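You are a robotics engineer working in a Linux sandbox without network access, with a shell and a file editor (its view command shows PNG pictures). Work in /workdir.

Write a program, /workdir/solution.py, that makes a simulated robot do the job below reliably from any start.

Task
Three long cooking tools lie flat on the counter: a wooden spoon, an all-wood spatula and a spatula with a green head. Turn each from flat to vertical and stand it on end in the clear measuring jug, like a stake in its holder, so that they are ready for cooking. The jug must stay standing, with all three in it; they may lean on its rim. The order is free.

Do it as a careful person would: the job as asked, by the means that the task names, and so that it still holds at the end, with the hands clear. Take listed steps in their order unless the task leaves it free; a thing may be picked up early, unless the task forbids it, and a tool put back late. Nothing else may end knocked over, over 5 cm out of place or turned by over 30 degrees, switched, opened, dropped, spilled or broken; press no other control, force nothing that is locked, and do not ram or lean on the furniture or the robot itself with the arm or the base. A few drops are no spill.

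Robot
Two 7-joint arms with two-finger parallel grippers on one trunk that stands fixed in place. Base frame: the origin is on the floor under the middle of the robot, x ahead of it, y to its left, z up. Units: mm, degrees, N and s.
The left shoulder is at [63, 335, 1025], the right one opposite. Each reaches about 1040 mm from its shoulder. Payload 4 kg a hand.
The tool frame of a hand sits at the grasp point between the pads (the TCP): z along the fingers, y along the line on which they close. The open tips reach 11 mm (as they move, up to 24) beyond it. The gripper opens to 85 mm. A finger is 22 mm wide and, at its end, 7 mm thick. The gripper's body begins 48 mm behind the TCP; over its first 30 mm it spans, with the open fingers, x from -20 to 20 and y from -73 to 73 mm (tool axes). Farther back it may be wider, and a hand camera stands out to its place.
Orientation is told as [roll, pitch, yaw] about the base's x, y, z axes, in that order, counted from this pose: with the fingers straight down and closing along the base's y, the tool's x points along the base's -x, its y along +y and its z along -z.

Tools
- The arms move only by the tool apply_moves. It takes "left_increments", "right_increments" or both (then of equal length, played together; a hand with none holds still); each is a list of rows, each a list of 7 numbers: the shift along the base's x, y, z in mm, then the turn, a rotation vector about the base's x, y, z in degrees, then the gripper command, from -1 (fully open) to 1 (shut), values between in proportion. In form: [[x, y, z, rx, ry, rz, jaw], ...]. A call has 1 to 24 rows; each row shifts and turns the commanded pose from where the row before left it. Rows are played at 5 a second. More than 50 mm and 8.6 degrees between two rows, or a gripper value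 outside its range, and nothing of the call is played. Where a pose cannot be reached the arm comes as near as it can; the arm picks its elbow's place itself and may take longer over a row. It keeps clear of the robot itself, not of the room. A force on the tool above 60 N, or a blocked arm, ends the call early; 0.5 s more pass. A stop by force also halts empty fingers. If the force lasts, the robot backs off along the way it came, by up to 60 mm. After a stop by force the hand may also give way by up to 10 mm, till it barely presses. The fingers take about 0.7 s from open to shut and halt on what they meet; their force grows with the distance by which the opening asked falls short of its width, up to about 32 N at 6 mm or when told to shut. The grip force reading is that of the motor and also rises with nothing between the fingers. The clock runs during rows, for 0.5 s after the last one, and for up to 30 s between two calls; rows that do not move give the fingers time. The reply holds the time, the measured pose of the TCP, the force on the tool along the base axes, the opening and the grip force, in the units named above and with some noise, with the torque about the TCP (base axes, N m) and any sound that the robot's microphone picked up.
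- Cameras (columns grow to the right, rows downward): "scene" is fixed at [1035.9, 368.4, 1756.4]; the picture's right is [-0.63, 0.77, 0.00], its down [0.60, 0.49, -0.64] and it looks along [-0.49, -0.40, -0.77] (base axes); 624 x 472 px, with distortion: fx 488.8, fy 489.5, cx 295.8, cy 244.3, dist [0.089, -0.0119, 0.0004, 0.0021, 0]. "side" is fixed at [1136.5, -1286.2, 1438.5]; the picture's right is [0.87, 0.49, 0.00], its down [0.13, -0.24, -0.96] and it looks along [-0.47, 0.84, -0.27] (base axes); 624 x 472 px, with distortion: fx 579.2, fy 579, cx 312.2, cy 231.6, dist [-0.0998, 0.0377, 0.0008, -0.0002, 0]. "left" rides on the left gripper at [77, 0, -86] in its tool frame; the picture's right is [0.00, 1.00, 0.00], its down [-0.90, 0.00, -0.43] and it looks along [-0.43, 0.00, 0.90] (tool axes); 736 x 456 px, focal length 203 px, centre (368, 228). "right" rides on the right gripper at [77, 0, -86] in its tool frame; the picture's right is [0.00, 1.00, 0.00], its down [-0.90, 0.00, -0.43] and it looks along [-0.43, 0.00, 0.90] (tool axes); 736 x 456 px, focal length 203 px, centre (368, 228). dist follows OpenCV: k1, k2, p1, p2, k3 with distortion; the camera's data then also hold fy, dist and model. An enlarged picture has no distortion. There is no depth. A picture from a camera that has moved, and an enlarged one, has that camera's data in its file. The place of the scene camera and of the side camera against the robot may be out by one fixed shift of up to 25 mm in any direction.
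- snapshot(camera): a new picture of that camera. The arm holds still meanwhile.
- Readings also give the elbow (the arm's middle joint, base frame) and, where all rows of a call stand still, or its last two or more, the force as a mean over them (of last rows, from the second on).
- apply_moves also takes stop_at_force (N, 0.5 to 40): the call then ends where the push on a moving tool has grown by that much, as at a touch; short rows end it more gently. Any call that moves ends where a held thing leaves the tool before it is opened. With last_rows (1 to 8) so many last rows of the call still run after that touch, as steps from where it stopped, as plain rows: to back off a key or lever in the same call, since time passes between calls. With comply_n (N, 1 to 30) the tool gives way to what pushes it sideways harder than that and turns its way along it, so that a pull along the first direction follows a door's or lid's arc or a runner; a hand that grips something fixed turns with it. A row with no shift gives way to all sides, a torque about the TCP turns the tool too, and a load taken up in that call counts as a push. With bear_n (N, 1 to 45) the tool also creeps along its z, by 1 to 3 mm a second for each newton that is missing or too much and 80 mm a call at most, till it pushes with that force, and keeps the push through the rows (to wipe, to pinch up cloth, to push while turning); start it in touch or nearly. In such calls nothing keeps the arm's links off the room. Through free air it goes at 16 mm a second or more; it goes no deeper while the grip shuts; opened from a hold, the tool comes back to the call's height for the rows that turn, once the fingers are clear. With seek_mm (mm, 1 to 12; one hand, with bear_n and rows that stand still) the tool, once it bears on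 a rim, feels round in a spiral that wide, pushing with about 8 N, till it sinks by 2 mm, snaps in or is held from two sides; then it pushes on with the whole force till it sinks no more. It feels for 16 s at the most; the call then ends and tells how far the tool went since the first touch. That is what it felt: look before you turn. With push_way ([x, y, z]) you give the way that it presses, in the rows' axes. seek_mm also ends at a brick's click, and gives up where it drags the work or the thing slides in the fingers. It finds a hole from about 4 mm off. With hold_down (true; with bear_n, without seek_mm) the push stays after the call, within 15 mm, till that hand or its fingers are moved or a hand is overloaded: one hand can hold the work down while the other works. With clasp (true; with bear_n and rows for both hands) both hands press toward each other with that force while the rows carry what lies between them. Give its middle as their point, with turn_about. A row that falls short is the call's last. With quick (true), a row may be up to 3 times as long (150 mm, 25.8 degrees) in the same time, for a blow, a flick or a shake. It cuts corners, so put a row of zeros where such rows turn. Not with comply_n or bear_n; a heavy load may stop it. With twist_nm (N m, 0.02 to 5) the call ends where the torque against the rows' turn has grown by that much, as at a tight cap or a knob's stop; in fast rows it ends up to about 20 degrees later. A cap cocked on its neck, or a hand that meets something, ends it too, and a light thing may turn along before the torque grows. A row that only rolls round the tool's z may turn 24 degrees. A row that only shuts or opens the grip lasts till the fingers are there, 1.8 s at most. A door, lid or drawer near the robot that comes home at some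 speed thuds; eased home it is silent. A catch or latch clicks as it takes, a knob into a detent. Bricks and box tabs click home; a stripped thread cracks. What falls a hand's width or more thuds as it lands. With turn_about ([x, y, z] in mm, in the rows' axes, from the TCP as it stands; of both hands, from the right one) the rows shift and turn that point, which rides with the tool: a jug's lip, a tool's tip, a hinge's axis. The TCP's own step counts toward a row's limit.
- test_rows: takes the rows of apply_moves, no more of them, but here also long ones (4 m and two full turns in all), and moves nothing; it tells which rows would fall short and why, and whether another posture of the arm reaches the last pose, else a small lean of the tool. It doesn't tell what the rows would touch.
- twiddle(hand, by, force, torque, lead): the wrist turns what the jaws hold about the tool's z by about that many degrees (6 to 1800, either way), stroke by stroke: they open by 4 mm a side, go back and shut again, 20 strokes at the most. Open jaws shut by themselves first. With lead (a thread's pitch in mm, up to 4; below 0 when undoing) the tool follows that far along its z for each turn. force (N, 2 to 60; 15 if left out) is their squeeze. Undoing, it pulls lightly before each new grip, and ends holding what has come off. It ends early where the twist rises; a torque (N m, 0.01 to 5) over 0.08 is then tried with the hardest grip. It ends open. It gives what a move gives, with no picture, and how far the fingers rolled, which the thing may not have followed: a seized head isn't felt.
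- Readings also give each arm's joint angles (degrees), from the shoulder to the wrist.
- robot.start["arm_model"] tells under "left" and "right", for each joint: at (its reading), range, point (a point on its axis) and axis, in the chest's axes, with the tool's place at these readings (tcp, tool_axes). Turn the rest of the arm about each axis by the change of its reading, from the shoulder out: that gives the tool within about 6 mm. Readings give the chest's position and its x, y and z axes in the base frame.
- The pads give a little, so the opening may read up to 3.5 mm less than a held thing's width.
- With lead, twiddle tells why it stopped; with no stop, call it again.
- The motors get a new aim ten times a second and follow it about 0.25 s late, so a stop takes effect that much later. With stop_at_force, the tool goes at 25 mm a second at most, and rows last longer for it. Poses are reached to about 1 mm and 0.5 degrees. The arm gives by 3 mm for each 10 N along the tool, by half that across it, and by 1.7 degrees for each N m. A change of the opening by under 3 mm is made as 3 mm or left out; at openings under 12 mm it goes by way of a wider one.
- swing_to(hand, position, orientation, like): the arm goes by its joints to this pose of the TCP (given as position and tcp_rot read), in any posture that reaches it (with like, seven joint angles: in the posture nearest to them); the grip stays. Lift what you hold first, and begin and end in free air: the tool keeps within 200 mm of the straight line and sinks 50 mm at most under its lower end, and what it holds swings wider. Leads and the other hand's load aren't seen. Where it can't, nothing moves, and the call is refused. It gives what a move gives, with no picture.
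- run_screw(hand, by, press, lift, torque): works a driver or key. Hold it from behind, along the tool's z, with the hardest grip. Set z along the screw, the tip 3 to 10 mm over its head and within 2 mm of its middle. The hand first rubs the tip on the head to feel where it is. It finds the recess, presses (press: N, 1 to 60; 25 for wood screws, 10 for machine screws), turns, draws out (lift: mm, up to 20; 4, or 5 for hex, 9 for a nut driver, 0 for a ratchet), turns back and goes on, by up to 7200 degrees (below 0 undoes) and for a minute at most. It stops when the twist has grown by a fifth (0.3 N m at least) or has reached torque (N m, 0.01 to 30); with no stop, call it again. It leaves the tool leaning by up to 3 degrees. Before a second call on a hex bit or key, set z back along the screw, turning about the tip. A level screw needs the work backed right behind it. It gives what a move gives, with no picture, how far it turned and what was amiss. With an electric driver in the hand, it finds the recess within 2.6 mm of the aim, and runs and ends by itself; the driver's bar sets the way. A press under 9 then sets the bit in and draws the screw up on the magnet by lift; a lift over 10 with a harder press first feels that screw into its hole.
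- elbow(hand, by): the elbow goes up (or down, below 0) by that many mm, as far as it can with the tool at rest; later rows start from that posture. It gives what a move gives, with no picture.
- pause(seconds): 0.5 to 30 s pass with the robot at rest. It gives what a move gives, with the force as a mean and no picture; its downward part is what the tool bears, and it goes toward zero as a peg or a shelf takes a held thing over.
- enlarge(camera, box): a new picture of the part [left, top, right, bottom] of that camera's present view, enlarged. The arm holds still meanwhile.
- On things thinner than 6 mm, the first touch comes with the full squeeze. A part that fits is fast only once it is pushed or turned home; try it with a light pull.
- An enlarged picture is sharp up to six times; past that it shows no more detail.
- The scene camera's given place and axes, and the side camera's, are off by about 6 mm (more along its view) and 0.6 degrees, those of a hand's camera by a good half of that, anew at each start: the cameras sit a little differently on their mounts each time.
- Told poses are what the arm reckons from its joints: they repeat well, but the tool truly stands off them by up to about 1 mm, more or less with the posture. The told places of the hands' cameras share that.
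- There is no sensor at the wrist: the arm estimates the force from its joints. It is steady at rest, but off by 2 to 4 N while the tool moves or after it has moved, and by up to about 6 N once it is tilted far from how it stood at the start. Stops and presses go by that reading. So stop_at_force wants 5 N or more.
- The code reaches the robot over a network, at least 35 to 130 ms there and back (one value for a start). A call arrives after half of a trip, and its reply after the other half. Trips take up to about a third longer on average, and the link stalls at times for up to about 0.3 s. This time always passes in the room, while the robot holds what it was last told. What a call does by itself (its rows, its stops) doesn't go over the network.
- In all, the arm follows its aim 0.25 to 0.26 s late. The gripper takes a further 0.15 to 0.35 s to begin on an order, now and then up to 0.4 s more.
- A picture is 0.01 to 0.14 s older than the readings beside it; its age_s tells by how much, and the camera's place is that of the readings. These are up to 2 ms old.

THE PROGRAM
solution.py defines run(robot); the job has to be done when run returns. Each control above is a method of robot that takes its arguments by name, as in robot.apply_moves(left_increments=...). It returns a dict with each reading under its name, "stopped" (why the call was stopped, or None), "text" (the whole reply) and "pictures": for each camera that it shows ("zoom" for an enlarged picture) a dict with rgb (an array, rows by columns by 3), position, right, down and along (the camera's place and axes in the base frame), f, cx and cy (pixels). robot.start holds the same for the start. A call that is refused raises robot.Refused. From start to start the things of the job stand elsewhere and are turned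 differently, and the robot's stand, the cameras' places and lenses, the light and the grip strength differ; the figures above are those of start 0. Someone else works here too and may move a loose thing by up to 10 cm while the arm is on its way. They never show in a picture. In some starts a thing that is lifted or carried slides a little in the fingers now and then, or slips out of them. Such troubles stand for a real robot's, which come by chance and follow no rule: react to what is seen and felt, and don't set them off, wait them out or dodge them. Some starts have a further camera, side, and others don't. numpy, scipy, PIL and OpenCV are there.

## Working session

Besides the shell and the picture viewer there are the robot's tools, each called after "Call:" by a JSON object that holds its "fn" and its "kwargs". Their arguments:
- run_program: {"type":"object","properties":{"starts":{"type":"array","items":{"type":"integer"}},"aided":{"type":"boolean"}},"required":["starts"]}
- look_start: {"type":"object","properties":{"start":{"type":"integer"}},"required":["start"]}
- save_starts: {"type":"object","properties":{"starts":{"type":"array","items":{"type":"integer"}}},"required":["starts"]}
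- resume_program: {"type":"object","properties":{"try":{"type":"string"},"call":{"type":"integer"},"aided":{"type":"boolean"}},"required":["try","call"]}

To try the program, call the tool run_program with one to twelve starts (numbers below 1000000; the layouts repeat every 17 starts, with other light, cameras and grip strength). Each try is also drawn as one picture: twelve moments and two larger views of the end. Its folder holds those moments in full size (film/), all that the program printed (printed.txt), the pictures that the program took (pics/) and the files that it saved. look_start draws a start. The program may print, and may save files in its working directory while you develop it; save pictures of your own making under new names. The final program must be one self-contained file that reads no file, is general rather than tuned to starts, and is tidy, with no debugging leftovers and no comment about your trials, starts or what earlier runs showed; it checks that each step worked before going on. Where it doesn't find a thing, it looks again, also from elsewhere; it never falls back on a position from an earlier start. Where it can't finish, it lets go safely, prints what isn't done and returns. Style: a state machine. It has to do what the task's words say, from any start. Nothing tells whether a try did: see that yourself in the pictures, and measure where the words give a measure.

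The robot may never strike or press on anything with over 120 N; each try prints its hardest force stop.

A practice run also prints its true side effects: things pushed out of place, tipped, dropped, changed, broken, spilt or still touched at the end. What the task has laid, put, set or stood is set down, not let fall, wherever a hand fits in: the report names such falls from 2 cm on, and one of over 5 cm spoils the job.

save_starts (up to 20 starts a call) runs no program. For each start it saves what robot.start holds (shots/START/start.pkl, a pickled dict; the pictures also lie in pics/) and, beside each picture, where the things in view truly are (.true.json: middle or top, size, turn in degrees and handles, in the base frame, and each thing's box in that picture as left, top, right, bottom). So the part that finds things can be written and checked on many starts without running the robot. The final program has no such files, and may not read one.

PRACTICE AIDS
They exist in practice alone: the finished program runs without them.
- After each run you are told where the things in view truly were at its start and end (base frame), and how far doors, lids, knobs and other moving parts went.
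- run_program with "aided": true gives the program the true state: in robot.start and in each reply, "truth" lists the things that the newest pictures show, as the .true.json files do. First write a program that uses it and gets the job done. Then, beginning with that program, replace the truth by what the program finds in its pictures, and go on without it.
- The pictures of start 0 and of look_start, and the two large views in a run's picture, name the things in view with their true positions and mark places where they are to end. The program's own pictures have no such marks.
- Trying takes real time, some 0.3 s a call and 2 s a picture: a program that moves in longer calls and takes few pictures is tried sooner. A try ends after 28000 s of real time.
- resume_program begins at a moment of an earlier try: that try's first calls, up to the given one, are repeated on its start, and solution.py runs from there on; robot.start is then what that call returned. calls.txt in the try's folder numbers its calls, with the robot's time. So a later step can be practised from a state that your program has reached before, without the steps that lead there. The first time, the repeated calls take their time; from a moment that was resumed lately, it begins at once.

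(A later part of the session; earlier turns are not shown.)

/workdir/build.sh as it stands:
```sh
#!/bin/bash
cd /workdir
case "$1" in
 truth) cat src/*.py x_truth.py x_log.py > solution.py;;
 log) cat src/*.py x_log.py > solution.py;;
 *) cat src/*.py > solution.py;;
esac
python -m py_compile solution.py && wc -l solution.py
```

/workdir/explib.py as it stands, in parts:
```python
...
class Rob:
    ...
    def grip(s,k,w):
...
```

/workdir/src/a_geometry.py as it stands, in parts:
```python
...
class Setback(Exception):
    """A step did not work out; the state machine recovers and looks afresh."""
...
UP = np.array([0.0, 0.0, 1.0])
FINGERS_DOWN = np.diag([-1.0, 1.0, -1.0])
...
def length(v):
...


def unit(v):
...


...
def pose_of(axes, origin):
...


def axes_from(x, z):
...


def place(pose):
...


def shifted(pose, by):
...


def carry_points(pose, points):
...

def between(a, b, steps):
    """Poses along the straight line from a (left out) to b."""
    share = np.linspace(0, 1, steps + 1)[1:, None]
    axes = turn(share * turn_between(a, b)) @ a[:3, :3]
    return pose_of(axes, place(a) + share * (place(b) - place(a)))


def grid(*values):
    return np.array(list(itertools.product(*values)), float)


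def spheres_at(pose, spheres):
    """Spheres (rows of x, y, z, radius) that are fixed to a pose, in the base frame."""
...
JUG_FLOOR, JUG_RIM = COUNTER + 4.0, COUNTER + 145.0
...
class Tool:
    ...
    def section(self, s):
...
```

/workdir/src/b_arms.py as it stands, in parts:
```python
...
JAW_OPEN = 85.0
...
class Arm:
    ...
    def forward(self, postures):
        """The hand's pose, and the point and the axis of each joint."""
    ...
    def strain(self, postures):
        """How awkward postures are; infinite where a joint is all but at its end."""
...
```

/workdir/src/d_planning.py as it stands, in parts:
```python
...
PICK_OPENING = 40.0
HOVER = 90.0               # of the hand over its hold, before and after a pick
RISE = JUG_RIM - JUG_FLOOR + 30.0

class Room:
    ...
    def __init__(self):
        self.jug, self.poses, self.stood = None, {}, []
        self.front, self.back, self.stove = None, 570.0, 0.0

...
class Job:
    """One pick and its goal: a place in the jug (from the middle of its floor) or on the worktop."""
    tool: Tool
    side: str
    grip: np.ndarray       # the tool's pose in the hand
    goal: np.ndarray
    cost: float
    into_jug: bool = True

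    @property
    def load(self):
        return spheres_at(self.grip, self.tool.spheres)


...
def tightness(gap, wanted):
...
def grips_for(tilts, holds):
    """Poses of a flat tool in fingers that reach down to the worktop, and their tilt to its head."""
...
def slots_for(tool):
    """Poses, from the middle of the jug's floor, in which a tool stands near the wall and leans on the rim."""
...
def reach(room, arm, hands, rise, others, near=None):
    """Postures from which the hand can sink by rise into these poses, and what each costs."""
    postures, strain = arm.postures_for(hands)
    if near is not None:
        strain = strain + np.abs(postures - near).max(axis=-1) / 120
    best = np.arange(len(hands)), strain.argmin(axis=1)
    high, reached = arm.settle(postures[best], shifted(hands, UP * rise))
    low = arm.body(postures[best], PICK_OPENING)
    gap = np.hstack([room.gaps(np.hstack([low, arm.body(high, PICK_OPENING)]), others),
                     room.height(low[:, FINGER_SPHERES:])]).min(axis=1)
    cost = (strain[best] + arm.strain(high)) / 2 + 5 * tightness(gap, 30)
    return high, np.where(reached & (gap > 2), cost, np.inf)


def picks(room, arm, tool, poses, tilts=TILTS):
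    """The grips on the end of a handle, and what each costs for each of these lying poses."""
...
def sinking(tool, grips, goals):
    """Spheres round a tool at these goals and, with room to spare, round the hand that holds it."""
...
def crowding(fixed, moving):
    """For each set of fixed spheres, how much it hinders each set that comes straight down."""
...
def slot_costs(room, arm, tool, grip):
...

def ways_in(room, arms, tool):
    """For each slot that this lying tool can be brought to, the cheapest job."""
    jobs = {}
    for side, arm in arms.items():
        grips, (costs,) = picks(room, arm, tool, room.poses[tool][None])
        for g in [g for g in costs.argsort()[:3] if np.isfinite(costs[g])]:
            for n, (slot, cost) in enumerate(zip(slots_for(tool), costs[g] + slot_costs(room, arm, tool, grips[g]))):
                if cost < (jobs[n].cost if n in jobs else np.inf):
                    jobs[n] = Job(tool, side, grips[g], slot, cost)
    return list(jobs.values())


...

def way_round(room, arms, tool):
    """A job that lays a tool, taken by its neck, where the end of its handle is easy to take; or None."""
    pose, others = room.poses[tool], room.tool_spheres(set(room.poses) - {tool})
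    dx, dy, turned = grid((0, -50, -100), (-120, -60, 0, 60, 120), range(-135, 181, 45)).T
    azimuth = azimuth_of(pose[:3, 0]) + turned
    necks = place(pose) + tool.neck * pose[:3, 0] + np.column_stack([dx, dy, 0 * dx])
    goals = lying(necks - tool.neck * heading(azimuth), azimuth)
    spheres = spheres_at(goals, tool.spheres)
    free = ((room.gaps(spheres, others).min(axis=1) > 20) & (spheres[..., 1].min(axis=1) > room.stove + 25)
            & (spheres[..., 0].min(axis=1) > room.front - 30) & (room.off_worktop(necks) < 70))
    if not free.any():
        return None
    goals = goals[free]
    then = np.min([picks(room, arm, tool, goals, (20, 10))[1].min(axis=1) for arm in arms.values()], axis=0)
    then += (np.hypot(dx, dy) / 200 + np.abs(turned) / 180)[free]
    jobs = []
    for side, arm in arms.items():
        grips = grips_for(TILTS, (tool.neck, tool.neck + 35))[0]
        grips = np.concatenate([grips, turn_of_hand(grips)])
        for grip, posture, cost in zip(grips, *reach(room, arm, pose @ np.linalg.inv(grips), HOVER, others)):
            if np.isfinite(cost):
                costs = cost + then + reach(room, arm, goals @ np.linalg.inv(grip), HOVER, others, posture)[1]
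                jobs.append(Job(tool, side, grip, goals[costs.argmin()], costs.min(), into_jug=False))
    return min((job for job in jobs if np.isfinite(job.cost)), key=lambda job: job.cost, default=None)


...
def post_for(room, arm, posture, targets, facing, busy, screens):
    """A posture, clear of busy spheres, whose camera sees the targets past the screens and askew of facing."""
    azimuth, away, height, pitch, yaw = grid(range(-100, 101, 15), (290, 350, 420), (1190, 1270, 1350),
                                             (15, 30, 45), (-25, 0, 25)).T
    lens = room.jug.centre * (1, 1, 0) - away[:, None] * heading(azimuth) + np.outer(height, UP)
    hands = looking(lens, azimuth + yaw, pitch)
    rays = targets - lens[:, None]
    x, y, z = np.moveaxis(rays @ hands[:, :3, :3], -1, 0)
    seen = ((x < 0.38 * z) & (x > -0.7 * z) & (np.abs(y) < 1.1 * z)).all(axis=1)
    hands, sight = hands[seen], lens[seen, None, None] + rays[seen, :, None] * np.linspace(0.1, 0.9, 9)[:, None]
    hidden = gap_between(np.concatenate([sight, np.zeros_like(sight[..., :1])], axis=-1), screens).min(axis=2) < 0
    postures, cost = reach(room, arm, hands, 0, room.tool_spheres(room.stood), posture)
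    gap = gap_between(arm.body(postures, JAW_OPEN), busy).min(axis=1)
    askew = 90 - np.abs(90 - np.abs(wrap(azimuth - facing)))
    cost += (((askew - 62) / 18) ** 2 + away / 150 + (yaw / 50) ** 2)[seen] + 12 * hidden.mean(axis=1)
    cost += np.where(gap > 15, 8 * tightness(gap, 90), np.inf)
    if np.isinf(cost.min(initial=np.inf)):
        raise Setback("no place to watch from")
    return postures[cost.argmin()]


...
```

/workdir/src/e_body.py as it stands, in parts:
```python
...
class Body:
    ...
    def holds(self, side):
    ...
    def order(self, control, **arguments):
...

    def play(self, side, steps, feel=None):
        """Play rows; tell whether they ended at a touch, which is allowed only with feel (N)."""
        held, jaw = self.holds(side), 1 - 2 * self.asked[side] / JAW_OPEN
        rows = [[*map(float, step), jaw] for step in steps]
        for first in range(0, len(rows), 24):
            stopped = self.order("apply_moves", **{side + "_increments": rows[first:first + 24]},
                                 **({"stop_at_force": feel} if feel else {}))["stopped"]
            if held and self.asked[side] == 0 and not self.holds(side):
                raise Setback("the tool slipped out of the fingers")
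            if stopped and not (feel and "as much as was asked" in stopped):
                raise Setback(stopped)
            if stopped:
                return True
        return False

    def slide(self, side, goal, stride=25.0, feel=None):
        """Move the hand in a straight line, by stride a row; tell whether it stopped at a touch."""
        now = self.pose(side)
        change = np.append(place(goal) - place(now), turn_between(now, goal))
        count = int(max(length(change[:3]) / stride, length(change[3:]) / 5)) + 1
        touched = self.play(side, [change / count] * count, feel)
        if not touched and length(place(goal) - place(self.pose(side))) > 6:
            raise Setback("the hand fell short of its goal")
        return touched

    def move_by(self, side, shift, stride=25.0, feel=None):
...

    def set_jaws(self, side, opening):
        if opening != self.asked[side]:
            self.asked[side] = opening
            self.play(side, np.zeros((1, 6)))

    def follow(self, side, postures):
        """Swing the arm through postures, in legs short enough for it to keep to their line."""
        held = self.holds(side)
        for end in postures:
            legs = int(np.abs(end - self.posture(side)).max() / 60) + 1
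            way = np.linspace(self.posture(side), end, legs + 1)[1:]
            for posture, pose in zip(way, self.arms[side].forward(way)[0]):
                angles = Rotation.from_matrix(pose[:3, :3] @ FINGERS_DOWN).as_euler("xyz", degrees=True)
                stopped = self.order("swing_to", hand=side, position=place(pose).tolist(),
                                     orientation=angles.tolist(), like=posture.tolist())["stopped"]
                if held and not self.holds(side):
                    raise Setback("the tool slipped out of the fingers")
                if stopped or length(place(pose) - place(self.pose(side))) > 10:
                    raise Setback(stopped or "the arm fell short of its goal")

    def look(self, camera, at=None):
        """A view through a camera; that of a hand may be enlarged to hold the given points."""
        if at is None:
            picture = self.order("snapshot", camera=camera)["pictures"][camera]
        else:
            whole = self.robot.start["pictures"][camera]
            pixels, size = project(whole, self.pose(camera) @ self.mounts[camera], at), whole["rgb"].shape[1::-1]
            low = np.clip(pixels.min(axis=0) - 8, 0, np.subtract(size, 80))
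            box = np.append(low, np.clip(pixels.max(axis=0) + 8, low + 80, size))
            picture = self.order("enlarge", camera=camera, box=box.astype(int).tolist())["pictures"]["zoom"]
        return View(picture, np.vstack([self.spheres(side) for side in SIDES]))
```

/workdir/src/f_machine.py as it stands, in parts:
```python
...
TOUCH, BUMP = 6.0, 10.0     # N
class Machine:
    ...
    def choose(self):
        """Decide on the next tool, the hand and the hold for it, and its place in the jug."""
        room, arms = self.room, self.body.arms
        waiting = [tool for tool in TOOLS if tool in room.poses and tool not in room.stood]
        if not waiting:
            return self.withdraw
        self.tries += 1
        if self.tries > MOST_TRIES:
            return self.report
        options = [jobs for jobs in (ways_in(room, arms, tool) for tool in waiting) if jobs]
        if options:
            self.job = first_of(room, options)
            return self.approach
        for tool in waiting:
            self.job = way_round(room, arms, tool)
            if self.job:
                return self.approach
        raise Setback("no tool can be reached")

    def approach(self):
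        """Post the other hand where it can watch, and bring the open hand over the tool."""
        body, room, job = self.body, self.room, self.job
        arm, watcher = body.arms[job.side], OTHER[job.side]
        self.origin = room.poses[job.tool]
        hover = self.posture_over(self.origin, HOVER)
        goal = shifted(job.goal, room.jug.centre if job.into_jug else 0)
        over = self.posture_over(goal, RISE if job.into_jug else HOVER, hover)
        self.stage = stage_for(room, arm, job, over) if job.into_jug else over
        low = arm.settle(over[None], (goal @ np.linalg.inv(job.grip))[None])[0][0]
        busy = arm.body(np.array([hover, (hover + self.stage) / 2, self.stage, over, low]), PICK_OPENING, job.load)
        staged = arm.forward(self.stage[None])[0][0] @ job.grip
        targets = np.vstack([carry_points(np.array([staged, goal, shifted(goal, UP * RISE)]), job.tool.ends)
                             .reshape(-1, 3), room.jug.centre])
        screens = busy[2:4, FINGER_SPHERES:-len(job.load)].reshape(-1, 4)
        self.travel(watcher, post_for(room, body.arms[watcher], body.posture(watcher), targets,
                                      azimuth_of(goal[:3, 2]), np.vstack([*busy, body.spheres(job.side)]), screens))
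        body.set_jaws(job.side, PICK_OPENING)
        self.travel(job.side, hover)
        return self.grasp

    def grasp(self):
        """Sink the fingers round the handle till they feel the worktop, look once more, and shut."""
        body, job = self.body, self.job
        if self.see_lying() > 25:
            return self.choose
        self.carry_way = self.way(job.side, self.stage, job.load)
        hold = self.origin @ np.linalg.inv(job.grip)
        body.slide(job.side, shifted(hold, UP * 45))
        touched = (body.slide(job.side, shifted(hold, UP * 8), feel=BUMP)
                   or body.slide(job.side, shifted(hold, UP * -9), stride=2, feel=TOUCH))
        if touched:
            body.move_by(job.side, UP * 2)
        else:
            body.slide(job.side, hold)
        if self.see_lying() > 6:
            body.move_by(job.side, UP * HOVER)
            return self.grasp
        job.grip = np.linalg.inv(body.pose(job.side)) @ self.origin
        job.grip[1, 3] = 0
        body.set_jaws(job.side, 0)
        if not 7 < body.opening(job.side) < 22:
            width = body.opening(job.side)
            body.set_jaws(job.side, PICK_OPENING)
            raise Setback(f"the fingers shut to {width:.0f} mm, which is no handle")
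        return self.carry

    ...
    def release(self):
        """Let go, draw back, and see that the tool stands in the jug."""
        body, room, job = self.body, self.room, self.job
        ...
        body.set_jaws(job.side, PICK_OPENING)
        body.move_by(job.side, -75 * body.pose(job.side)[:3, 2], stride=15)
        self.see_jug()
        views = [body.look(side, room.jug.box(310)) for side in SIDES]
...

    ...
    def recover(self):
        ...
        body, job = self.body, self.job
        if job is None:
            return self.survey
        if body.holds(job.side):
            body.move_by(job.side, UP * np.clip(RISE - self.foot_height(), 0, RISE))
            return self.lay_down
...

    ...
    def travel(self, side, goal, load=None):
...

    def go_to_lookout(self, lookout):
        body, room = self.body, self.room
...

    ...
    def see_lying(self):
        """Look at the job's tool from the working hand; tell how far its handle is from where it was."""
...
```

Call:
{"fn": "run_program", "kwargs": {"starts": [12,7,9,1,2,15], "aided": true}}

```text
start 12: the program ran to its end; ended at 58 s after 30 calls; force stops 0; side effects: scraper is still touched; picture: runs/008_start12/film.png
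truly, at the start (base frame, mm): wooden spoon middle [672.0, -149.0, 923.0], turned -176.0 degrees; measuring jug top [607.0, 198.0, 919.0], turned 113.0 degrees; wooden spatula middle [633.0, -60.0, 921.0], turned 0.0 degrees; silicone spatula middle [633.0, 50.0, 921.0], turned 0.0 degrees; oven knob middle [455.0, -615.0, 837.0], turned to 0.0 degrees (shut 0.0, open 270.0); front left burner knob middle [455.0, -465.0, 837.0], turned to 0.0 degrees (shut 0.0, open 180.0); measuring jug middle [601.0, 211.0, 987.0], turned 113.0 degrees; burner grate middle [616.0, -518.0, 931.0], turned -9.0 degrees; rear left burner knob middle [455.0, -385.0, 837.0], turned to 0.0 degrees (shut 0.0, open 180.0); front right burner knob middle [455.0, -815.0, 837.0], turned to 0.0 degrees (shut 0.0, open 180.0); burner grate middle [616.0, -842.0, 931.0], turned -14.0 degrees; rear right burner knob middle [455.0, -895.0, 837.0], turned to 0.0 degrees (shut 0.0, open 180.0)
truly, at the end (base frame, mm): wooden spoon middle [672.0, -149.0, 923.0], turned -176.0 degrees; measuring jug top [607.0, 198.0, 919.0], turned 113.0 degrees; wooden spatula middle [633.0, -60.0, 921.0], turned 0.0 degrees; silicone spatula middle [661.0, -36.0, 1212.0], turned 22.0 degrees; oil pourer middle [870.0, -75.0, 1189.0], turned 12.0 degrees; oil pourer middle [881.0, -147.0, 1189.0], turned 12.0 degrees; olive oil bottle middle [870.0, -75.0, 1041.0], turned 12.0 degrees; measuring jug middle [601.0, 211.0, 987.0], turned 113.0 degrees; canola oil bottle middle [881.0, -147.0, 1041.0], turned 12.0 degrees; paper towel roll middle [937.0, 81.0, 1068.0], turned 0.0 degrees
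truly, parts that move: oven knob turns from 0 (shut) to 270 (open) degrees: 0 at the start, 0 to 0 on the way, 0 at the end; front left burner knob turns from 0 (shut) to 180 (open) degrees: 0 at the start, 0 to 0 on the way, 0 at the end; rear left burner knob turns from 0 (shut) to 180 (open) degrees: 0 at the start, 0 to 0 on the way, 0 at the end; front right burner knob turns from 0 (shut) to 180 (open) degrees: 0 at the start, 0 to 0 on the way, 0 at the end; rear right burner knob turns from 0 (shut) to 180 (open) degrees: 0 at the start, 0 to 0 on the way, 0 at the end; utensil drawer slides from 0 (shut) to 360 (open) mm: 0 at the start, 0 to 0 on the way, 0 at the end
green spatula left a=20 g=240 facing=0 lean=0 cost=0.1 
REFUSED left [ 28.  11.  -9.  86. -57.  12. 119.] -> [ 40.   9.  -8.  94. -91. -26. 107.] other 75 z [1335. 1343. 1346. 1346. 1341. 1333. 1320. 1304.] p [ 597.  -43. 1304.]
   ok [ 31.  10.  -9.  88. -65.   2. 116.] got [ 26.  11. -15.  88. -62.   1. 114.]
   ok [ 34.  10.  -8.  90. -74.  -7. 113.] got [ 34.  10.  -8.  90. -75.  -7. 114.]
   ok [ 37.   9.  -8.  92. -82. -17. 110.] got [ 36.   9.  -9.  92. -82. -17. 109.]
   ok [ 40.   9.  -8.  94. -91. -26. 107.] got [ 38.   9. -10.  94. -91. -27. 107.]
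t 58.2

start 7: the program ran to its end; ended at 60 s after 30 calls; force stops 0; side effects: scraper is still touched; picture: runs/008_start7/film.png
truly, at the start (base frame, mm): wooden spoon middle [636.0, -220.0, 923.0], turned 0.0 degrees; measuring jug top [617.0, 126.0, 919.0], turned 76.0 degrees; wooden spatula middle [636.0, -110.0, 921.0], turned 0.0 degrees; silicone spatula middle [636.0, 0.0, 921.0], turned 0.0 degrees; measuring jug middle [620.0, 140.0, 987.0], turned 76.0 degrees; rear left burner knob middle [455.0, -435.0, 837.0], turned to 0.0 degrees (shut 0.0, open 180.0); front left burner knob middle [455.0, -515.0, 837.0], turned to 0.0 degrees (shut 0.0, open 180.0)
truly, at the end (base frame, mm): wooden spoon middle [636.0, -220.0, 923.0], turned 0.0 degrees; measuring jug top [617.0, 126.0, 919.0], turned 76.0 degrees; wooden spatula middle [636.0, -110.0, 921.0], turned 0.0 degrees; silicone spatula middle [664.0, -125.0, 1381.0], turned 28.0 degrees; oil pourer middle [873.0, -125.0, 1189.0], turned 12.0 degrees; oil pourer middle [884.0, -197.0, 1189.0], turned 12.0 degrees
truly, parts that move: rear left burner knob turns from 0 (shut) to 180 (open) degrees: 0 at the start, 0 to 0 on the way, 0 at the end; front left burner knob turns from 0 (shut) to 180 (open) degrees: 0 at the start, 0 to 0 on the way, 0 at the end; utensil drawer slides from 0 (shut) to 360 (open) mm: 0 at the start, 0 to 0 on the way, 0 at the end
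green spatula left a=20 g=240 facing=0 lean=0 cost=0.1 
REFUSED left [ 27.   2.  -1. 100. -45.  25. 123.] -> [ 35.  12. -17.  81. -69. -14. 130.] other 80 z [1226. 1260. 1294. 1327. 1357. 1385. 1410. 1430.] p [ 570. -153. 1430.]
   ok [ 29.   5.  -5.  95. -51.  15. 125.] got [ 29.   5.  -5.  95. -50.  16. 124.]
   ok [ 31.   7.  -9.  91. -57.   5. 127.] got [ 29.   7. -11.  91. -58.   5. 128.]
   ok [ 33.  10. -13.  86. -63.  -4. 129.] got [ 31.  10. -15.  86. -62.  -5. 128.]
   ok [ 35.  12. -17.  81. -69. -14. 130.] got [ 38.  12. -13.  81. -69. -13. 130.]
t 60.3

start 9: the program ran to its end; ended at 61 s after 29 calls; force stops 0; side effects: scraper is still touched; picture: runs/008_start9/film.png
truly, at the start (base frame, mm): wooden spoon middle [753.0, -120.0, 923.0], turned 0.0 degrees; measuring jug top [741.0, 289.0, 919.0], turned 51.0 degrees; wooden spatula middle [714.0, -27.0, 921.0], turned 175.0 degrees; silicone spatula middle [753.0, 100.0, 921.0], turned 0.0 degrees; measuring jug middle [750.0, 300.0, 987.0], turned 51.0 degrees; rear left burner knob middle [455.0, -335.0, 837.0], turned to 0.0 degrees (shut 0.0, open 180.0)
truly, at the end (base frame, mm): wooden spoon middle [753.0, -120.0, 923.0], turned 0.0 degrees; measuring jug top [741.0, 289.0, 919.0], turned 51.0 degrees; wooden spatula middle [714.0, -27.0, 921.0], turned 175.0 degrees; silicone spatula middle [714.0, 30.0, 1116.0], turned 54.0 degrees; oil pourer middle [990.0, -25.0, 1189.0], turned 12.0 degrees; oil pourer middle [1001.0, -97.0, 1189.0], turned 12.0 degrees; olive oil bottle middle [990.0, -25.0, 1041.0], turned 12.0 degrees; canola oil bottle middle [1001.0, -97.0, 1041.0], turned 12.0 degrees; paper towel roll middle [1057.0, 131.0, 1068.0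], turned 0.0 degrees; measuring jug middle [750.0, 300.0, 987.0], turned 51.0 degrees; paper towel holder middle [1055.0, 132.0, 1081.0], turned 0.0 degrees
truly, parts that move: rear left burner knob turns from 0 (shut) to 180 (open) degrees: 0 at the start, 0 to 0 on the way, 0 at the end; utensil drawer slides from 0 (shut) to 360 (open) mm: 0 at the start, 0 to 0 on the way, 0 at the end
green spatula left a=20 g=240 facing=15 lean=15 cost=0.1 
REFUSED left [  3.  24. -19.  91. -38.  33. 152.] -> [  2.  20. -42.  96. -78. -22. 118.] other 59 z [1075. 1106. 1136. 1162. 1182. 1198. 1206. 1208.] p [ 664.   -3. 1208.]
   ok [  3.  23. -24.  92. -48.  19. 143.] got [  2.  23. -25.  92. -47.  19. 143.]
   ok [  2.  22. -30.  93. -58.   6. 135.] got [  2.  22. -30.  94. -59.   6. 136.]
   ok [  2.  21. -36.  95. -68.  -8. 126.] got [  1.  21. -37.  95. -68.  -8. 127.]
   ok [  2.  20. -42.  96. -78. -22. 118.] got [  5.  19. -37.  96. -78. -20. 116.]
t 60.8

start 1: the program ran to its end; ended at 69 s after 36 calls; force stops 0; side effects: scraper is still touched; picture: runs/008_start1/film.png
truly, at the start (base frame, mm): wooden spoon middle [628.0, -252.0, 923.0], turned 10.0 degrees; measuring jug top [615.0, 143.0, 919.0], turned 21.0 degrees; wooden spatula middle [612.0, -111.0, 921.0], turned 170.0 degrees; silicone spatula middle [587.0, 0.0, 921.0], turned 0.0 degrees; measuring jug middle [629.0, 148.0, 987.0], turned 21.0 degrees
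truly, at the end (base frame, mm): wooden spoon middle [628.0, -252.0, 923.0], turned 10.0 degrees; measuring jug top [615.0, 143.0, 919.0], turned 21.0 degrees; wooden spatula middle [612.0, -111.0, 921.0], turned 170.0 degrees; silicone spatula middle [646.0, -28.0, 1125.0], turned -49.0 degrees; measuring jug middle [629.0, 148.0, 987.0], turned 21.0 degrees; oil pourer middle [824.0, -125.0, 1189.0], turned 12.0 degrees; olive oil bottle middle [824.0, -125.0, 1041.0], turned 12.0 degrees; paper towel roll middle [891.0, 31.0, 1068.0], turned 0.0 degrees; oil pourer middle [835.0, -197.0, 1189.0], turned 12.0 degrees; paper towel holder middle [889.0, 32.0, 1081.0], turned 0.0 degrees; canola oil bottle middle [835.0, -197.0, 1041.0], turned 12.0 degrees; utensil drawer middle [662.0, -9.0, 753.0], slid to 0.0 (shut 0.0, open 360.0)
truly, parts that move: utensil drawer slides from 0 (shut) to 360 (open) mm: 0 at the start, 0 to 0 on the way, 0 at the end
green spatula right a=20 g=240 facing=15 lean=15 cost=0.1 
REFUSED right [ 40.   4.  12. 112. -23.  21. 112.] -> [ 40.   8.   0. 109. -61. -10. 124.] other 401 z [1086. 1103. 1120. 1135. 1150. 1163. 1173. 1180.] p [ 571.   28. 1180.]
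   ok [ 40.   5.   9. 111. -32.  13. 115.] got [ 39.   5.   8. 111. -31.  13. 113.]
   ok [ 40.   6.   6. 110. -42.   6. 118.] got [ 38.   6.   4. 110. -38.   6. 114.]
   ok [ 40.   7.   3. 110. -52.  -2. 121.] got [ 44.   7.   8. 110. -42.  -2. 111.]
   ok [ 40.   8.   0. 109. -61. -10. 124.] got [ 40.   8.   1. 109. -61. -11. 124.]
t 68.8

start 2: the program ran to its end; ended at 119 s after 66 calls; force stops 0; side effects: spatula is still touched; picture: runs/008_start2/film.png
truly, at the start (base frame, mm): wooden spoon middle [710.0, -200.0, 923.0], turned 0.0 degrees; measuring jug top [820.0, 160.0, 919.0], turned 0.0 degrees; wooden spatula middle [690.0, -116.0, 921.0], turned 176.0 degrees; silicone spatula middle [663.0, 127.0, 921.0], turned 76.0 degrees; oven knob middle [455.0, -615.0, 837.0], turned to 0.0 degrees (shut 0.0, open 270.0); front left burner knob middle [455.0, -465.0, 837.0], turned to 0.0 degrees (shut 0.0, open 180.0); burner grate middle [616.0, -518.0, 931.0], turned -9.0 degrees; measuring jug middle [835.0, 160.0, 987.0], turned 0.0 degrees; rear left burner knob middle [455.0, -385.0, 837.0], turned to 0.0 degrees (shut 0.0, open 180.0)
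truly, at the end (base frame, mm): wooden spoon middle [710.0, -200.0, 923.0], turned 0.0 degrees; measuring jug top [820.0, 160.0, 919.0], turned 0.0 degrees; wooden spatula middle [769.0, -32.0, 1236.0], turned 58.0 degrees; silicone spatula middle [870.0, 161.0, 1049.0], turned -179.0 degrees; oil pourer middle [947.0, -105.0, 1189.0], turned 12.0 degrees; oil pourer middle [958.0, -177.0, 1189.0], turned 12.0 degrees; olive oil bottle middle [947.0, -105.0, 1041.0], turned 12.0 degrees; paper towel roll middle [1014.0, 51.0, 1068.0], turned 0.0 degrees; canola oil bottle middle [958.0, -177.0, 1041.0], turned 12.0 degrees; measuring jug middle [835.0, 160.0, 987.0], turned 0.0 degrees; paper towel holder middle [1012.0, 52.0, 1081.0], turned 0.0 degrees
truly, parts that move: oven knob turns from 0 (shut) to 270 (open) degrees: 0 at the start, 0 to 0 on the way, 0 at the end; front left burner knob turns from 0 (shut) to 180 (open) degrees: 0 at the start, 0 to 0 on the way, 0 at the end; rear left burner knob turns from 0 (shut) to 180 (open) degrees: 0 at the start, 0 to 0 on the way, 0 at the end; utensil drawer slides from 0 (shut) to 360 (open) mm: 0 at the start, 0 to 0 on the way, 0 at the end
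green spatula left a=-10 g=228 facing=0 lean=0 cost=2.7 
wooden spatula right a=-20 g=235 facing=60 lean=-120 cost=5.5 
REFUSED right [ 10.  28. -16.  92.  40. -24. -20.] -> [  4.  44.   0.  78.  46. -83. -45.] other 147 z [1209. 1233. 1254. 1273. 1290. 1303. 1312. 1317.] p [ 750.  -65. 1317.]
   ok [  8.  32. -12.  88.  41. -39. -26.] got [  7.  32. -14.  88.  42. -39. -26.]
   ok [  7.  36.  -8.  85.  43. -54. -33.] got [  6.  36. -10.  85.  43. -53. -32.]
   ok [  5.  40.  -4.  82.  45. -68. -39.] got [  4.  40.  -6.  82.  45. -68. -38.]
   ok [  4.  44.   0.  78.  46. -83. -45.] got [  3.  44.  -2.  78.  47. -82. -45.]
t 119.0

start 15: the program ran to its end; ended at 69 s after 39 calls; force stops 0; side effects: spatula is still touched; picture: runs/008_start15/film.png
truly, at the start (base frame, mm): wooden spoon middle [644.0, -260.0, 923.0], turned -173.0 degrees; measuring jug top [721.0, 149.0, 919.0], turned -4.0 degrees; wooden spatula middle [673.0, -136.0, 921.0], turned -179.0 degrees; silicone spatula middle [642.0, 1.0, 921.0], turned -161.0 degrees; measuring jug middle [736.0, 148.0, 987.0], turned -4.0 degrees
truly, at the end (base frame, mm): wooden spoon middle [644.0, -260.0, 923.0], turned -173.0 degrees; measuring jug top [721.0, 149.0, 919.0], turned -4.0 degrees; wooden spatula middle [741.0, 27.0, 1236.0], turned -148.0 degrees; silicone spatula middle [642.0, 1.0, 921.0], turned -161.0 degrees; oil pourer middle [891.0, -125.0, 1189.0], turned 12.0 degrees; oil pourer middle [902.0, -197.0, 1189.0], turned 12.0 degrees; paper towel roll middle [958.0, 31.0, 1068.0], turned 0.0 degrees; measuring jug middle [736.0, 148.0, 987.0], turned -4.0 degrees; olive oil bottle middle [891.0, -125.0, 1041.0], turned 12.0 degrees; paper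 towel holder middle [956.0, 32.0, 1081.0], turned 0.0 degrees; canola oil bottle middle [902.0, -197.0, 1041.0], turned 12.0 degrees
truly, parts that move: utensil drawer slides from 0 (shut) to 360 (open) mm: 0 at the start, 0 to 0 on the way, 0 at the end; rear left burner knob turns from 0 (shut) to 180 (open) degrees: 0 at the start, 0 to 0 on the way, 0 at the end
wooden spatula right a=-20 g=235 facing=30 lean=30 cost=4.5 
REFUSED right [ 26.  23.  -1.  78.  11.  20. -14.] -> [ 26.  24.  -0.  90.   7. -34.  -6.] other 346 z [1189. 1205. 1223. 1242. 1262. 1283. 1304. 1325.] p [ 736.   25. 1325.]
   ok [ 26.  24.  -1.  81.  10.   6. -12.] got [ 26.  24.  -2.  81.  11.   6. -13.]
   ok [ 26.  24.  -1.  84.   9.  -7. -10.] got [ 26.  24.   0.  84.  11.  -7. -13.]
   ok [ 26.  24.  -0.  87.   8. -21.  -8.] got [ 26.  24.  -1.  87.   8. -20.  -8.]
   ok [ 26.  24.  -0.  90.   7. -34.  -6.] got [ 26.  24.  -0.  90.   7. -34.  -6.]
t 69.3
```

```bash
cd /workdir; python - <<'E'
p='/workdir/src/d_planning.py'
s=open(p).read()
s=s.replace("RISE = JUG_RIM - JUG_FLOOR + 30.0","RISE = JUG_RIM - JUG_FLOOR + 25.0\nTURN_COST = 5.0            # of first laying a tool round, in the measure of an arm's strain")
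s=s.replace('''        self.jug, self.poses, self.stood = None, {}, []
''','''        self.jug, self.poses, self.stood, self.failed = None, {}, [], []
''')
s=s.replace('''    grip: np.ndarray       # the tool's pose in the hand
''','''    grip: np.ndarray       # the tool's pose in the hand
''')
s=s.replace('''    cost = (strain[best] + arm.strain(high)) / 2 + 5 * tightness(gap, 30)
    return high, np.where(reached & (gap > 2), cost, np.inf)
''','''    upward = np.maximum(hands[:, 2, 2], 0)
    cost = (strain[best] + arm.strain(high)) / 2 + 5 * tightness(gap, 30) + 15 * upward ** 2
    return high, np.where(reached & (gap > 2) & (upward < 0.4), cost, np.inf)
''')
old=s[s.index('def ways_in('):s.index('def way_round(')]
new='''def ways_in(room, arms, tool, turned):
    """For each slot the cheapest job, for the tool as it lies or as it would lie once turned."""
    jobs = {}
    for side, arm in arms.items():
        if turned:
            grips = grips_for((20, 0), tool.holds[:1])[0]
            costs = TURN_COST + np.arange(2.0)
        else:
            grips, (costs,) = picks(room, arm, tool, room.poses[tool][None])
            for job in room.failed:
                if (job.tool, job.side) == (tool, side):
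                    costs += 0.5 + np.exp(-length(place(grips) - place(job.grip)) / 20)
        for g in [g for g in costs.argsort()[:8] if np.isfinite(costs[g])]:
            for n, (slot, cost) in enumerate(zip(slots_for(tool), costs[g] + slot_costs(room, arm, tool, grips[g]))):
                if cost < (jobs[n].cost if n in jobs else np.inf):
                    jobs[n] = Job(tool, side, grips[g], slot, cost)
    return jobs


def best_sequence(room, options):
    """The least cost of one job from each list in turn, with their crowding in the jug, and its first job."""
    total, placed = np.zeros(()), []
    for jobs in options:
        tool, goals = jobs[0].tool, shifted(np.array([job.goal for job in jobs]), room.jug.centre)
        moving = sinking(tool, np.array([job.grip for job in jobs]), goals)
        total = total[..., None] + [job.cost for job in jobs]
        for axis, fixed in enumerate(placed):
            total += np.expand_dims(crowding(fixed, moving), [n for n in range(len(placed)) if n != axis])
        placed.append(spheres_at(goals, tool.spheres))
    return total.min(), options[0][np.unravel_index(total.argmin(), total.shape)[0]]


def next_job(room, arms, waiting):
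    """The job that begins the cheapest way to get all waiting tools into the jug."""
    ways = {(tool, turned): ways_in(room, arms, tool, turned) for tool in waiting for turned in (False, True)}
    either = {tool: list({**ways[tool, True], **{n: job for n, job in ways[tool, False].items()
                                                 if job.cost < TURN_COST + 1}}.values()) for tool in waiting}
    ranked = []
    for rank, (first, *rest) in enumerate(itertools.permutations(waiting)):
        for turned in (False, True):
            if ways[first, turned]:
                options = [list(ways[first, turned].values())] + [either[tool] for tool in rest if either[tool]]
                cost, job = best_sequence(room, options)
                ranked.append((cost + 0.25 * rank + 0.5 * turned, turned, job))
    for _, turned, job in sorted(ranked, key=lambda entry: entry[0]):
        job = way_round(room, arms, job.tool) if turned else job
        if job:
            return job
    raise Setback("no tool can be reached")


'''
s=s.replace(old,new)
s=s.replace('''    azimuth, away, height, pitch, yaw = grid(range(-100, 101, 15), (290, 350, 420), (1190, 1270, 1350),
                                             (15, 30, 45), (-25, 0, 25)).T''','''    azimuth, away, height, pitch, yaw = grid(range(-100, 101, 15), (290, 350, 420, 500), (1190, 1270, 1350),
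                                             (5, 20, 35), (-25, 0, 25)).T''')
open(p,'w').write(s)

p='/workdir/src/e_body.py'
s=open(p).read()
old=s[s.index('    def play(self'):s.index('    def slide(self')]
new='''    def play(self, side, steps, feel=None):
        """Play rows; tell whether they ended at a touch, which is allowed only with feel (N)."""
        held, jaw = self.holds(side), 1 - 2 * self.asked[side] / JAW_OPEN
        rows = [[*map(float, step), jaw] for step in steps]
        for first in range(0, len(rows), 24):
            stopped = self.order("apply_moves", **{side + "_increments": rows[first:first + 24]},
                                 **({"stop_at_force": feel} if feel else {}))["stopped"]
            if held and not self.holds(side):
                raise Setback("the tool slipped out of the fingers")
            if stopped and not (feel and "as much as was asked" in stopped):
                raise Setback(stopped)
            if stopped:
                return True
        return False

'''
s=s.replace(old,new)
old=s[s.index('    def set_jaws(self'):s.index('    def look(self')]
new='''    def set_jaws(self, side, opening):
        if opening != self.asked[side]:
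            self.asked[side] = opening
            self.order("apply_moves", **{side + "_increments": [[0, 0, 0, 0, 0, 0, 1 - 2 * opening / JAW_OPEN]]})

    def swing(self, side, posture, halvings=3):
        """Swing the arm by its joints to a posture; in halves, where the robot will not do it in one."""
        held, pose = self.holds(side), self.arms[side].forward(posture[None])[0][0]
        angles = Rotation.from_matrix(pose[:3, :3] @ FINGERS_DOWN).as_euler("xyz", degrees=True)
        try:
            stopped = self.order("swing_to", hand=side, position=place(pose).tolist(),
                                 orientation=angles.tolist(), like=posture.tolist())["stopped"]
        except Setback:
            if not halvings:
                raise
            self.swing(side, (self.posture(side) + posture) / 2, halvings - 1)
            return self.swing(side, posture, halvings - 1)
        if held and not self.holds(side):
            raise Setback("the tool slipped out of the fingers")
        if stopped or length(place(pose) - place(self.pose(side))) > 10:
            raise Setback(stopped or "the arm fell short of its goal")

    def follow(self, side, postures):
        """Go through postures in legs short enough for the arm to keep to their line."""
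        for end in postures:
            legs = int(np.abs((end - self.posture(side)) * (1, 1, 1, 1, 1, 1.6, 0.8)).max() / 50) + 1
            for posture in np.linspace(self.posture(side), end, legs + 1)[1:]:
                self.swing(side, posture)

'''
s=s.replace(old,new)
open(p,'w').write(s)

p='/workdir/src/f_machine.py'
s=open(p).read()
old=s[s.index('        options = [jobs for jobs'):s.index('    def approach(self')]
s=s.replace(old,'''        self.job = next_job(room, arms, waiting)
        return self.approach

''')
s=s.replace('''        targets = np.vstack([carry_points(np.array([staged, goal, shifted(goal, UP * RISE)]), job.tool.ends)
                             .reshape(-1, 3), room.jug.centre])
''','''        targets = carry_points(np.array([staged, goal, shifted(goal, UP * RISE)]), 0.7 * job.tool.ends).reshape(-1, 3)
''')
s=s.replace('''        body.set_jaws(job.side, PICK_OPENING)
        self.travel(job.side, hover)
''','''        body.set_jaws(job.side, 2 * job.tool.section(job.tool.holds[0])[0] + 21)
        self.travel(job.side, hover)
''')
old=s[s.index('        hold = self.origin @ np.linalg.inv(job.grip)\n        body.slide(job.side, shifted(hold, UP * 45))'):s.index('        body.set_jaws(job.side, 0)')]
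new='''        hold = self.origin @ np.linalg.inv(job.grip)
        aside = hold[:3, 1] * np.sign(hold[1, 1])
        for offset in (0, 7, -7):
            if self.feel_worktop(shifted(hold, offset * aside)) < 4:
                break
        if self.see_lying() > 6:
            body.move_by(job.side, UP * HOVER)
            return self.grasp
        job.grip = squared(np.linalg.inv(body.pose(job.side)) @ self.origin)
'''
s=s.replace(old,new)
s=s.replace('''        body.move_by(job.side, -75 * body.pose(job.side)[:3, 2], stride=15)
''','''        body.move_by(job.side, np.maximum(-75 * body.pose(job.side)[:3, 2], (-75, -75, 0)), stride=15)
''')
s=s.replace('''        if job is None:
            return self.survey
''','''        if job is None:
            return self.survey
        self.room.failed.append(job)
''')
s=s.replace('''    def go_to_lookout(self''','''    def feel_worktop(self, hold):
        """Sink the open fingers till they touch and ease off; tell how far over the hold they then are."""
        body, side = self.body, self.job.side
        body.slide(side, shifted(hold, UP * 40))
        if (body.slide(side, shifted(hold, UP * 20), feel=BUMP)
                or body.slide(side, shifted(hold, UP * -9), stride=2, feel=TOUCH)):
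            body.move_by(side, UP * 2)
        else:
            body.slide(side, hold)
        return place(body.pose(side))[2] - place(hold)[2]

    def go_to_lookout(self''')
open(p,'w').write(s)

p='/workdir/src/a_geometry.py'
s=open(p).read()
s+='''

def squared(grip):
    """A tool's pose in the hand once the pads have centred it and lined it up."""
    along = unit(grip[:3, 0] * (1, 0, 1))
    across = np.sign(grip[1, 1]) * np.array([0.0, 1.0, 0.0])
    return pose_of(axes_from(along, np.cross(along, across)), place(grip) * (1, 0, 1))
'''
old=s[s.index('def between(a, b, steps)'):s.index('def grid(')]
s=s.replace(old,'')
open(p,'w').write(s)
E
(timeout 400 python mock.py 0 1 2 3 4 5 6 7 8 > /tmp/m1.txt 2>&1 & timeout 400 python mock.py 9 10 11 12 13 14 15 16 > /tmp/m2.txt 2>&1; wait); cat /tmp/m1.txt /tmp/m2.txt | grep -v -E "^(All|t |cpu|/tmp)" | uniq -c | head -120; grep cpu /tmp/m1.txt | head -3
```

```text
      1 == 0
      1 green spatula left a=20 g=240 facing=15 lean=15 cost=0.1 
      1 wooden spatula right a=20 g=251 facing=60 lean=-120 cost=0.2 
      1 wooden spoon right a=-20 g=242 facing=30 lean=120 cost=3.9 
      1 == 1
      1 wooden spatula right a=-10 g=239 facing=60 lean=60 cost=2.6 
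      1 green spatula right a=20 g=240 facing=30 lean=-150 cost=0.2 
      1 wooden spoon right a=10 g=254 facing=45 lean=-45 cost=1.4 
      1 == 2
      1 wooden spatula right a=-20 g=235 facing=30 lean=30 cost=4.7 
      1 green spatula left a=-0 g=232 facing=-15 lean=165 cost=1.4 
      1 wooden spoon right a=20 g=258 facing=-0 lean=-90 cost=0.9 
      1 == 3
      1 wooden spatula right a=-10 g=239 facing=75 lean=75 cost=1.2 
      1 green spatula left a=20 g=240 facing=45 lean=-135 cost=0.2 
      1 wooden spoon right a=20 g=258 facing=60 lean=-30 cost=0.6 
      1 == 4
      1 green spatula left a=20 g=240 facing=15 lean=15 cost=0.1 
      1 wooden spatula right a=20 g=251 facing=60 lean=-120 cost=0.3 
      1 wooden spoon right a=10 g=254 facing=30 lean=120 cost=1.0 
      1 == 5
      1 green spatula left a=20 g=240 facing=15 lean=15 cost=0.1 
      1 wooden spatula right a=10 g=247 facing=45 lean=-135 cost=0.1 
      1 wooden spoon right a=20 g=258 facing=30 lean=120 cost=0.7 
      1 == 6
      1 green spatula left a=30 g=244 facing=0 lean=0 cost=0.2 
      1 wooden spatula right a=10 g=247 facing=45 lean=-135 cost=0.1 
      1 wooden spoon right a=-10 g=143 facing=-180 lean=123 cost=2.7 TURN
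      1 wooden spoon right a=20 g=258 facing=30 lean=120 cost=0.3 
      1 == 7
      1 green spatula left a=20 g=240 facing=0 lean=0 cost=0.1 
      1 wooden spatula right a=20 g=251 facing=30 lean=-150 cost=0.2 
      1 wooden spoon right a=20 g=258 facing=15 lean=105 cost=0.8 
      1 == 8
      1 green spatula left a=20 g=240 facing=0 lean=0 cost=1.5 
      1 wooden spatula right a=10 g=247 facing=45 lean=-135 cost=0.2 
      1 wooden spoon right a=10 g=254 facing=30 lean=120 cost=1.1 
      1 == 9
      1 green spatula left a=20 g=240 facing=30 lean=30 cost=0.1 
      1 wooden spoon right a=10 g=254 facing=15 lean=-75 cost=0.9 
      1 wooden spatula left a=-20 g=137 facing=-180 lean=-95 cost=3.0 TURN
      1 wooden spatula right a=20 g=251 facing=15 lean=-165 cost=2.1 
      1 == 10
      1 green spatula left a=20 g=240 facing=0 lean=0 cost=0.1 
      1 wooden spatula right a=10 g=247 facing=45 lean=-135 cost=0.2 
      1 wooden spoon right a=20 g=258 facing=30 lean=120 cost=0.3 
      1 == 11
      1 green spatula left a=10 g=219 facing=0 lean=0 cost=2.0 
      1 wooden spatula right a=20 g=251 facing=45 lean=-135 cost=0.3 
      1 wooden spoon right a=10 g=254 facing=30 lean=120 cost=1.8 
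      1 == 12
      1 green spatula left a=20 g=240 facing=0 lean=0 cost=0.1 
      1 wooden spatula right a=10 g=247 facing=45 lean=-135 cost=0.1 
      1 wooden spoon right a=-10 g=218 facing=15 lean=105 cost=3.3 
      1 == 13
      1 wooden spatula left a=20 g=251 facing=0 lean=0 cost=1.1 
      1 wooden spoon right a=20 g=258 facing=60 lean=150 cost=0.7 
      1 green spatula left a=-28 g=114 facing=-180 lean=-94 cost=2.2 TURN
      1 green spatula right a=10 g=236 facing=60 lean=-120 cost=1.7 
      1 == 14
      1 green spatula left a=10 g=236 facing=0 lean=0 cost=0.3 
      1 wooden spatula right a=10 g=247 facing=30 lean=-150 cost=0.3 
      1 wooden spoon right a=20 g=258 facing=15 lean=105 cost=0.8 
      1 == 15
      1 green spatula right a=-10 g=121 facing=-180 lean=109 cost=1.7 TURN
      1 green spatula left a=20 g=240 facing=15 lean=15 cost=0.5 
      1 wooden spoon right a=-10 g=246 facing=45 lean=135 cost=1.9 
      1 wooden spatula right a=-10 g=216 facing=60 lean=-120 cost=4.6 
      1 == 16
      1 green spatula left a=20 g=240 facing=-15 lean=-15 cost=0.1 
      1 wooden spatula right a=-10 g=216 facing=30 lean=-150 cost=3.7 
      1 wooden spoon right a=20 g=258 facing=15 lean=105 cost=1.3 
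cpu 11
cpu 11
cpu 11
```

```bash
cd /workdir; ./build.sh truth; df -h /workdir | tail -1
```

```text
1059 solution.py
/dev/vda        252G  2.3G   79G   3% /
```

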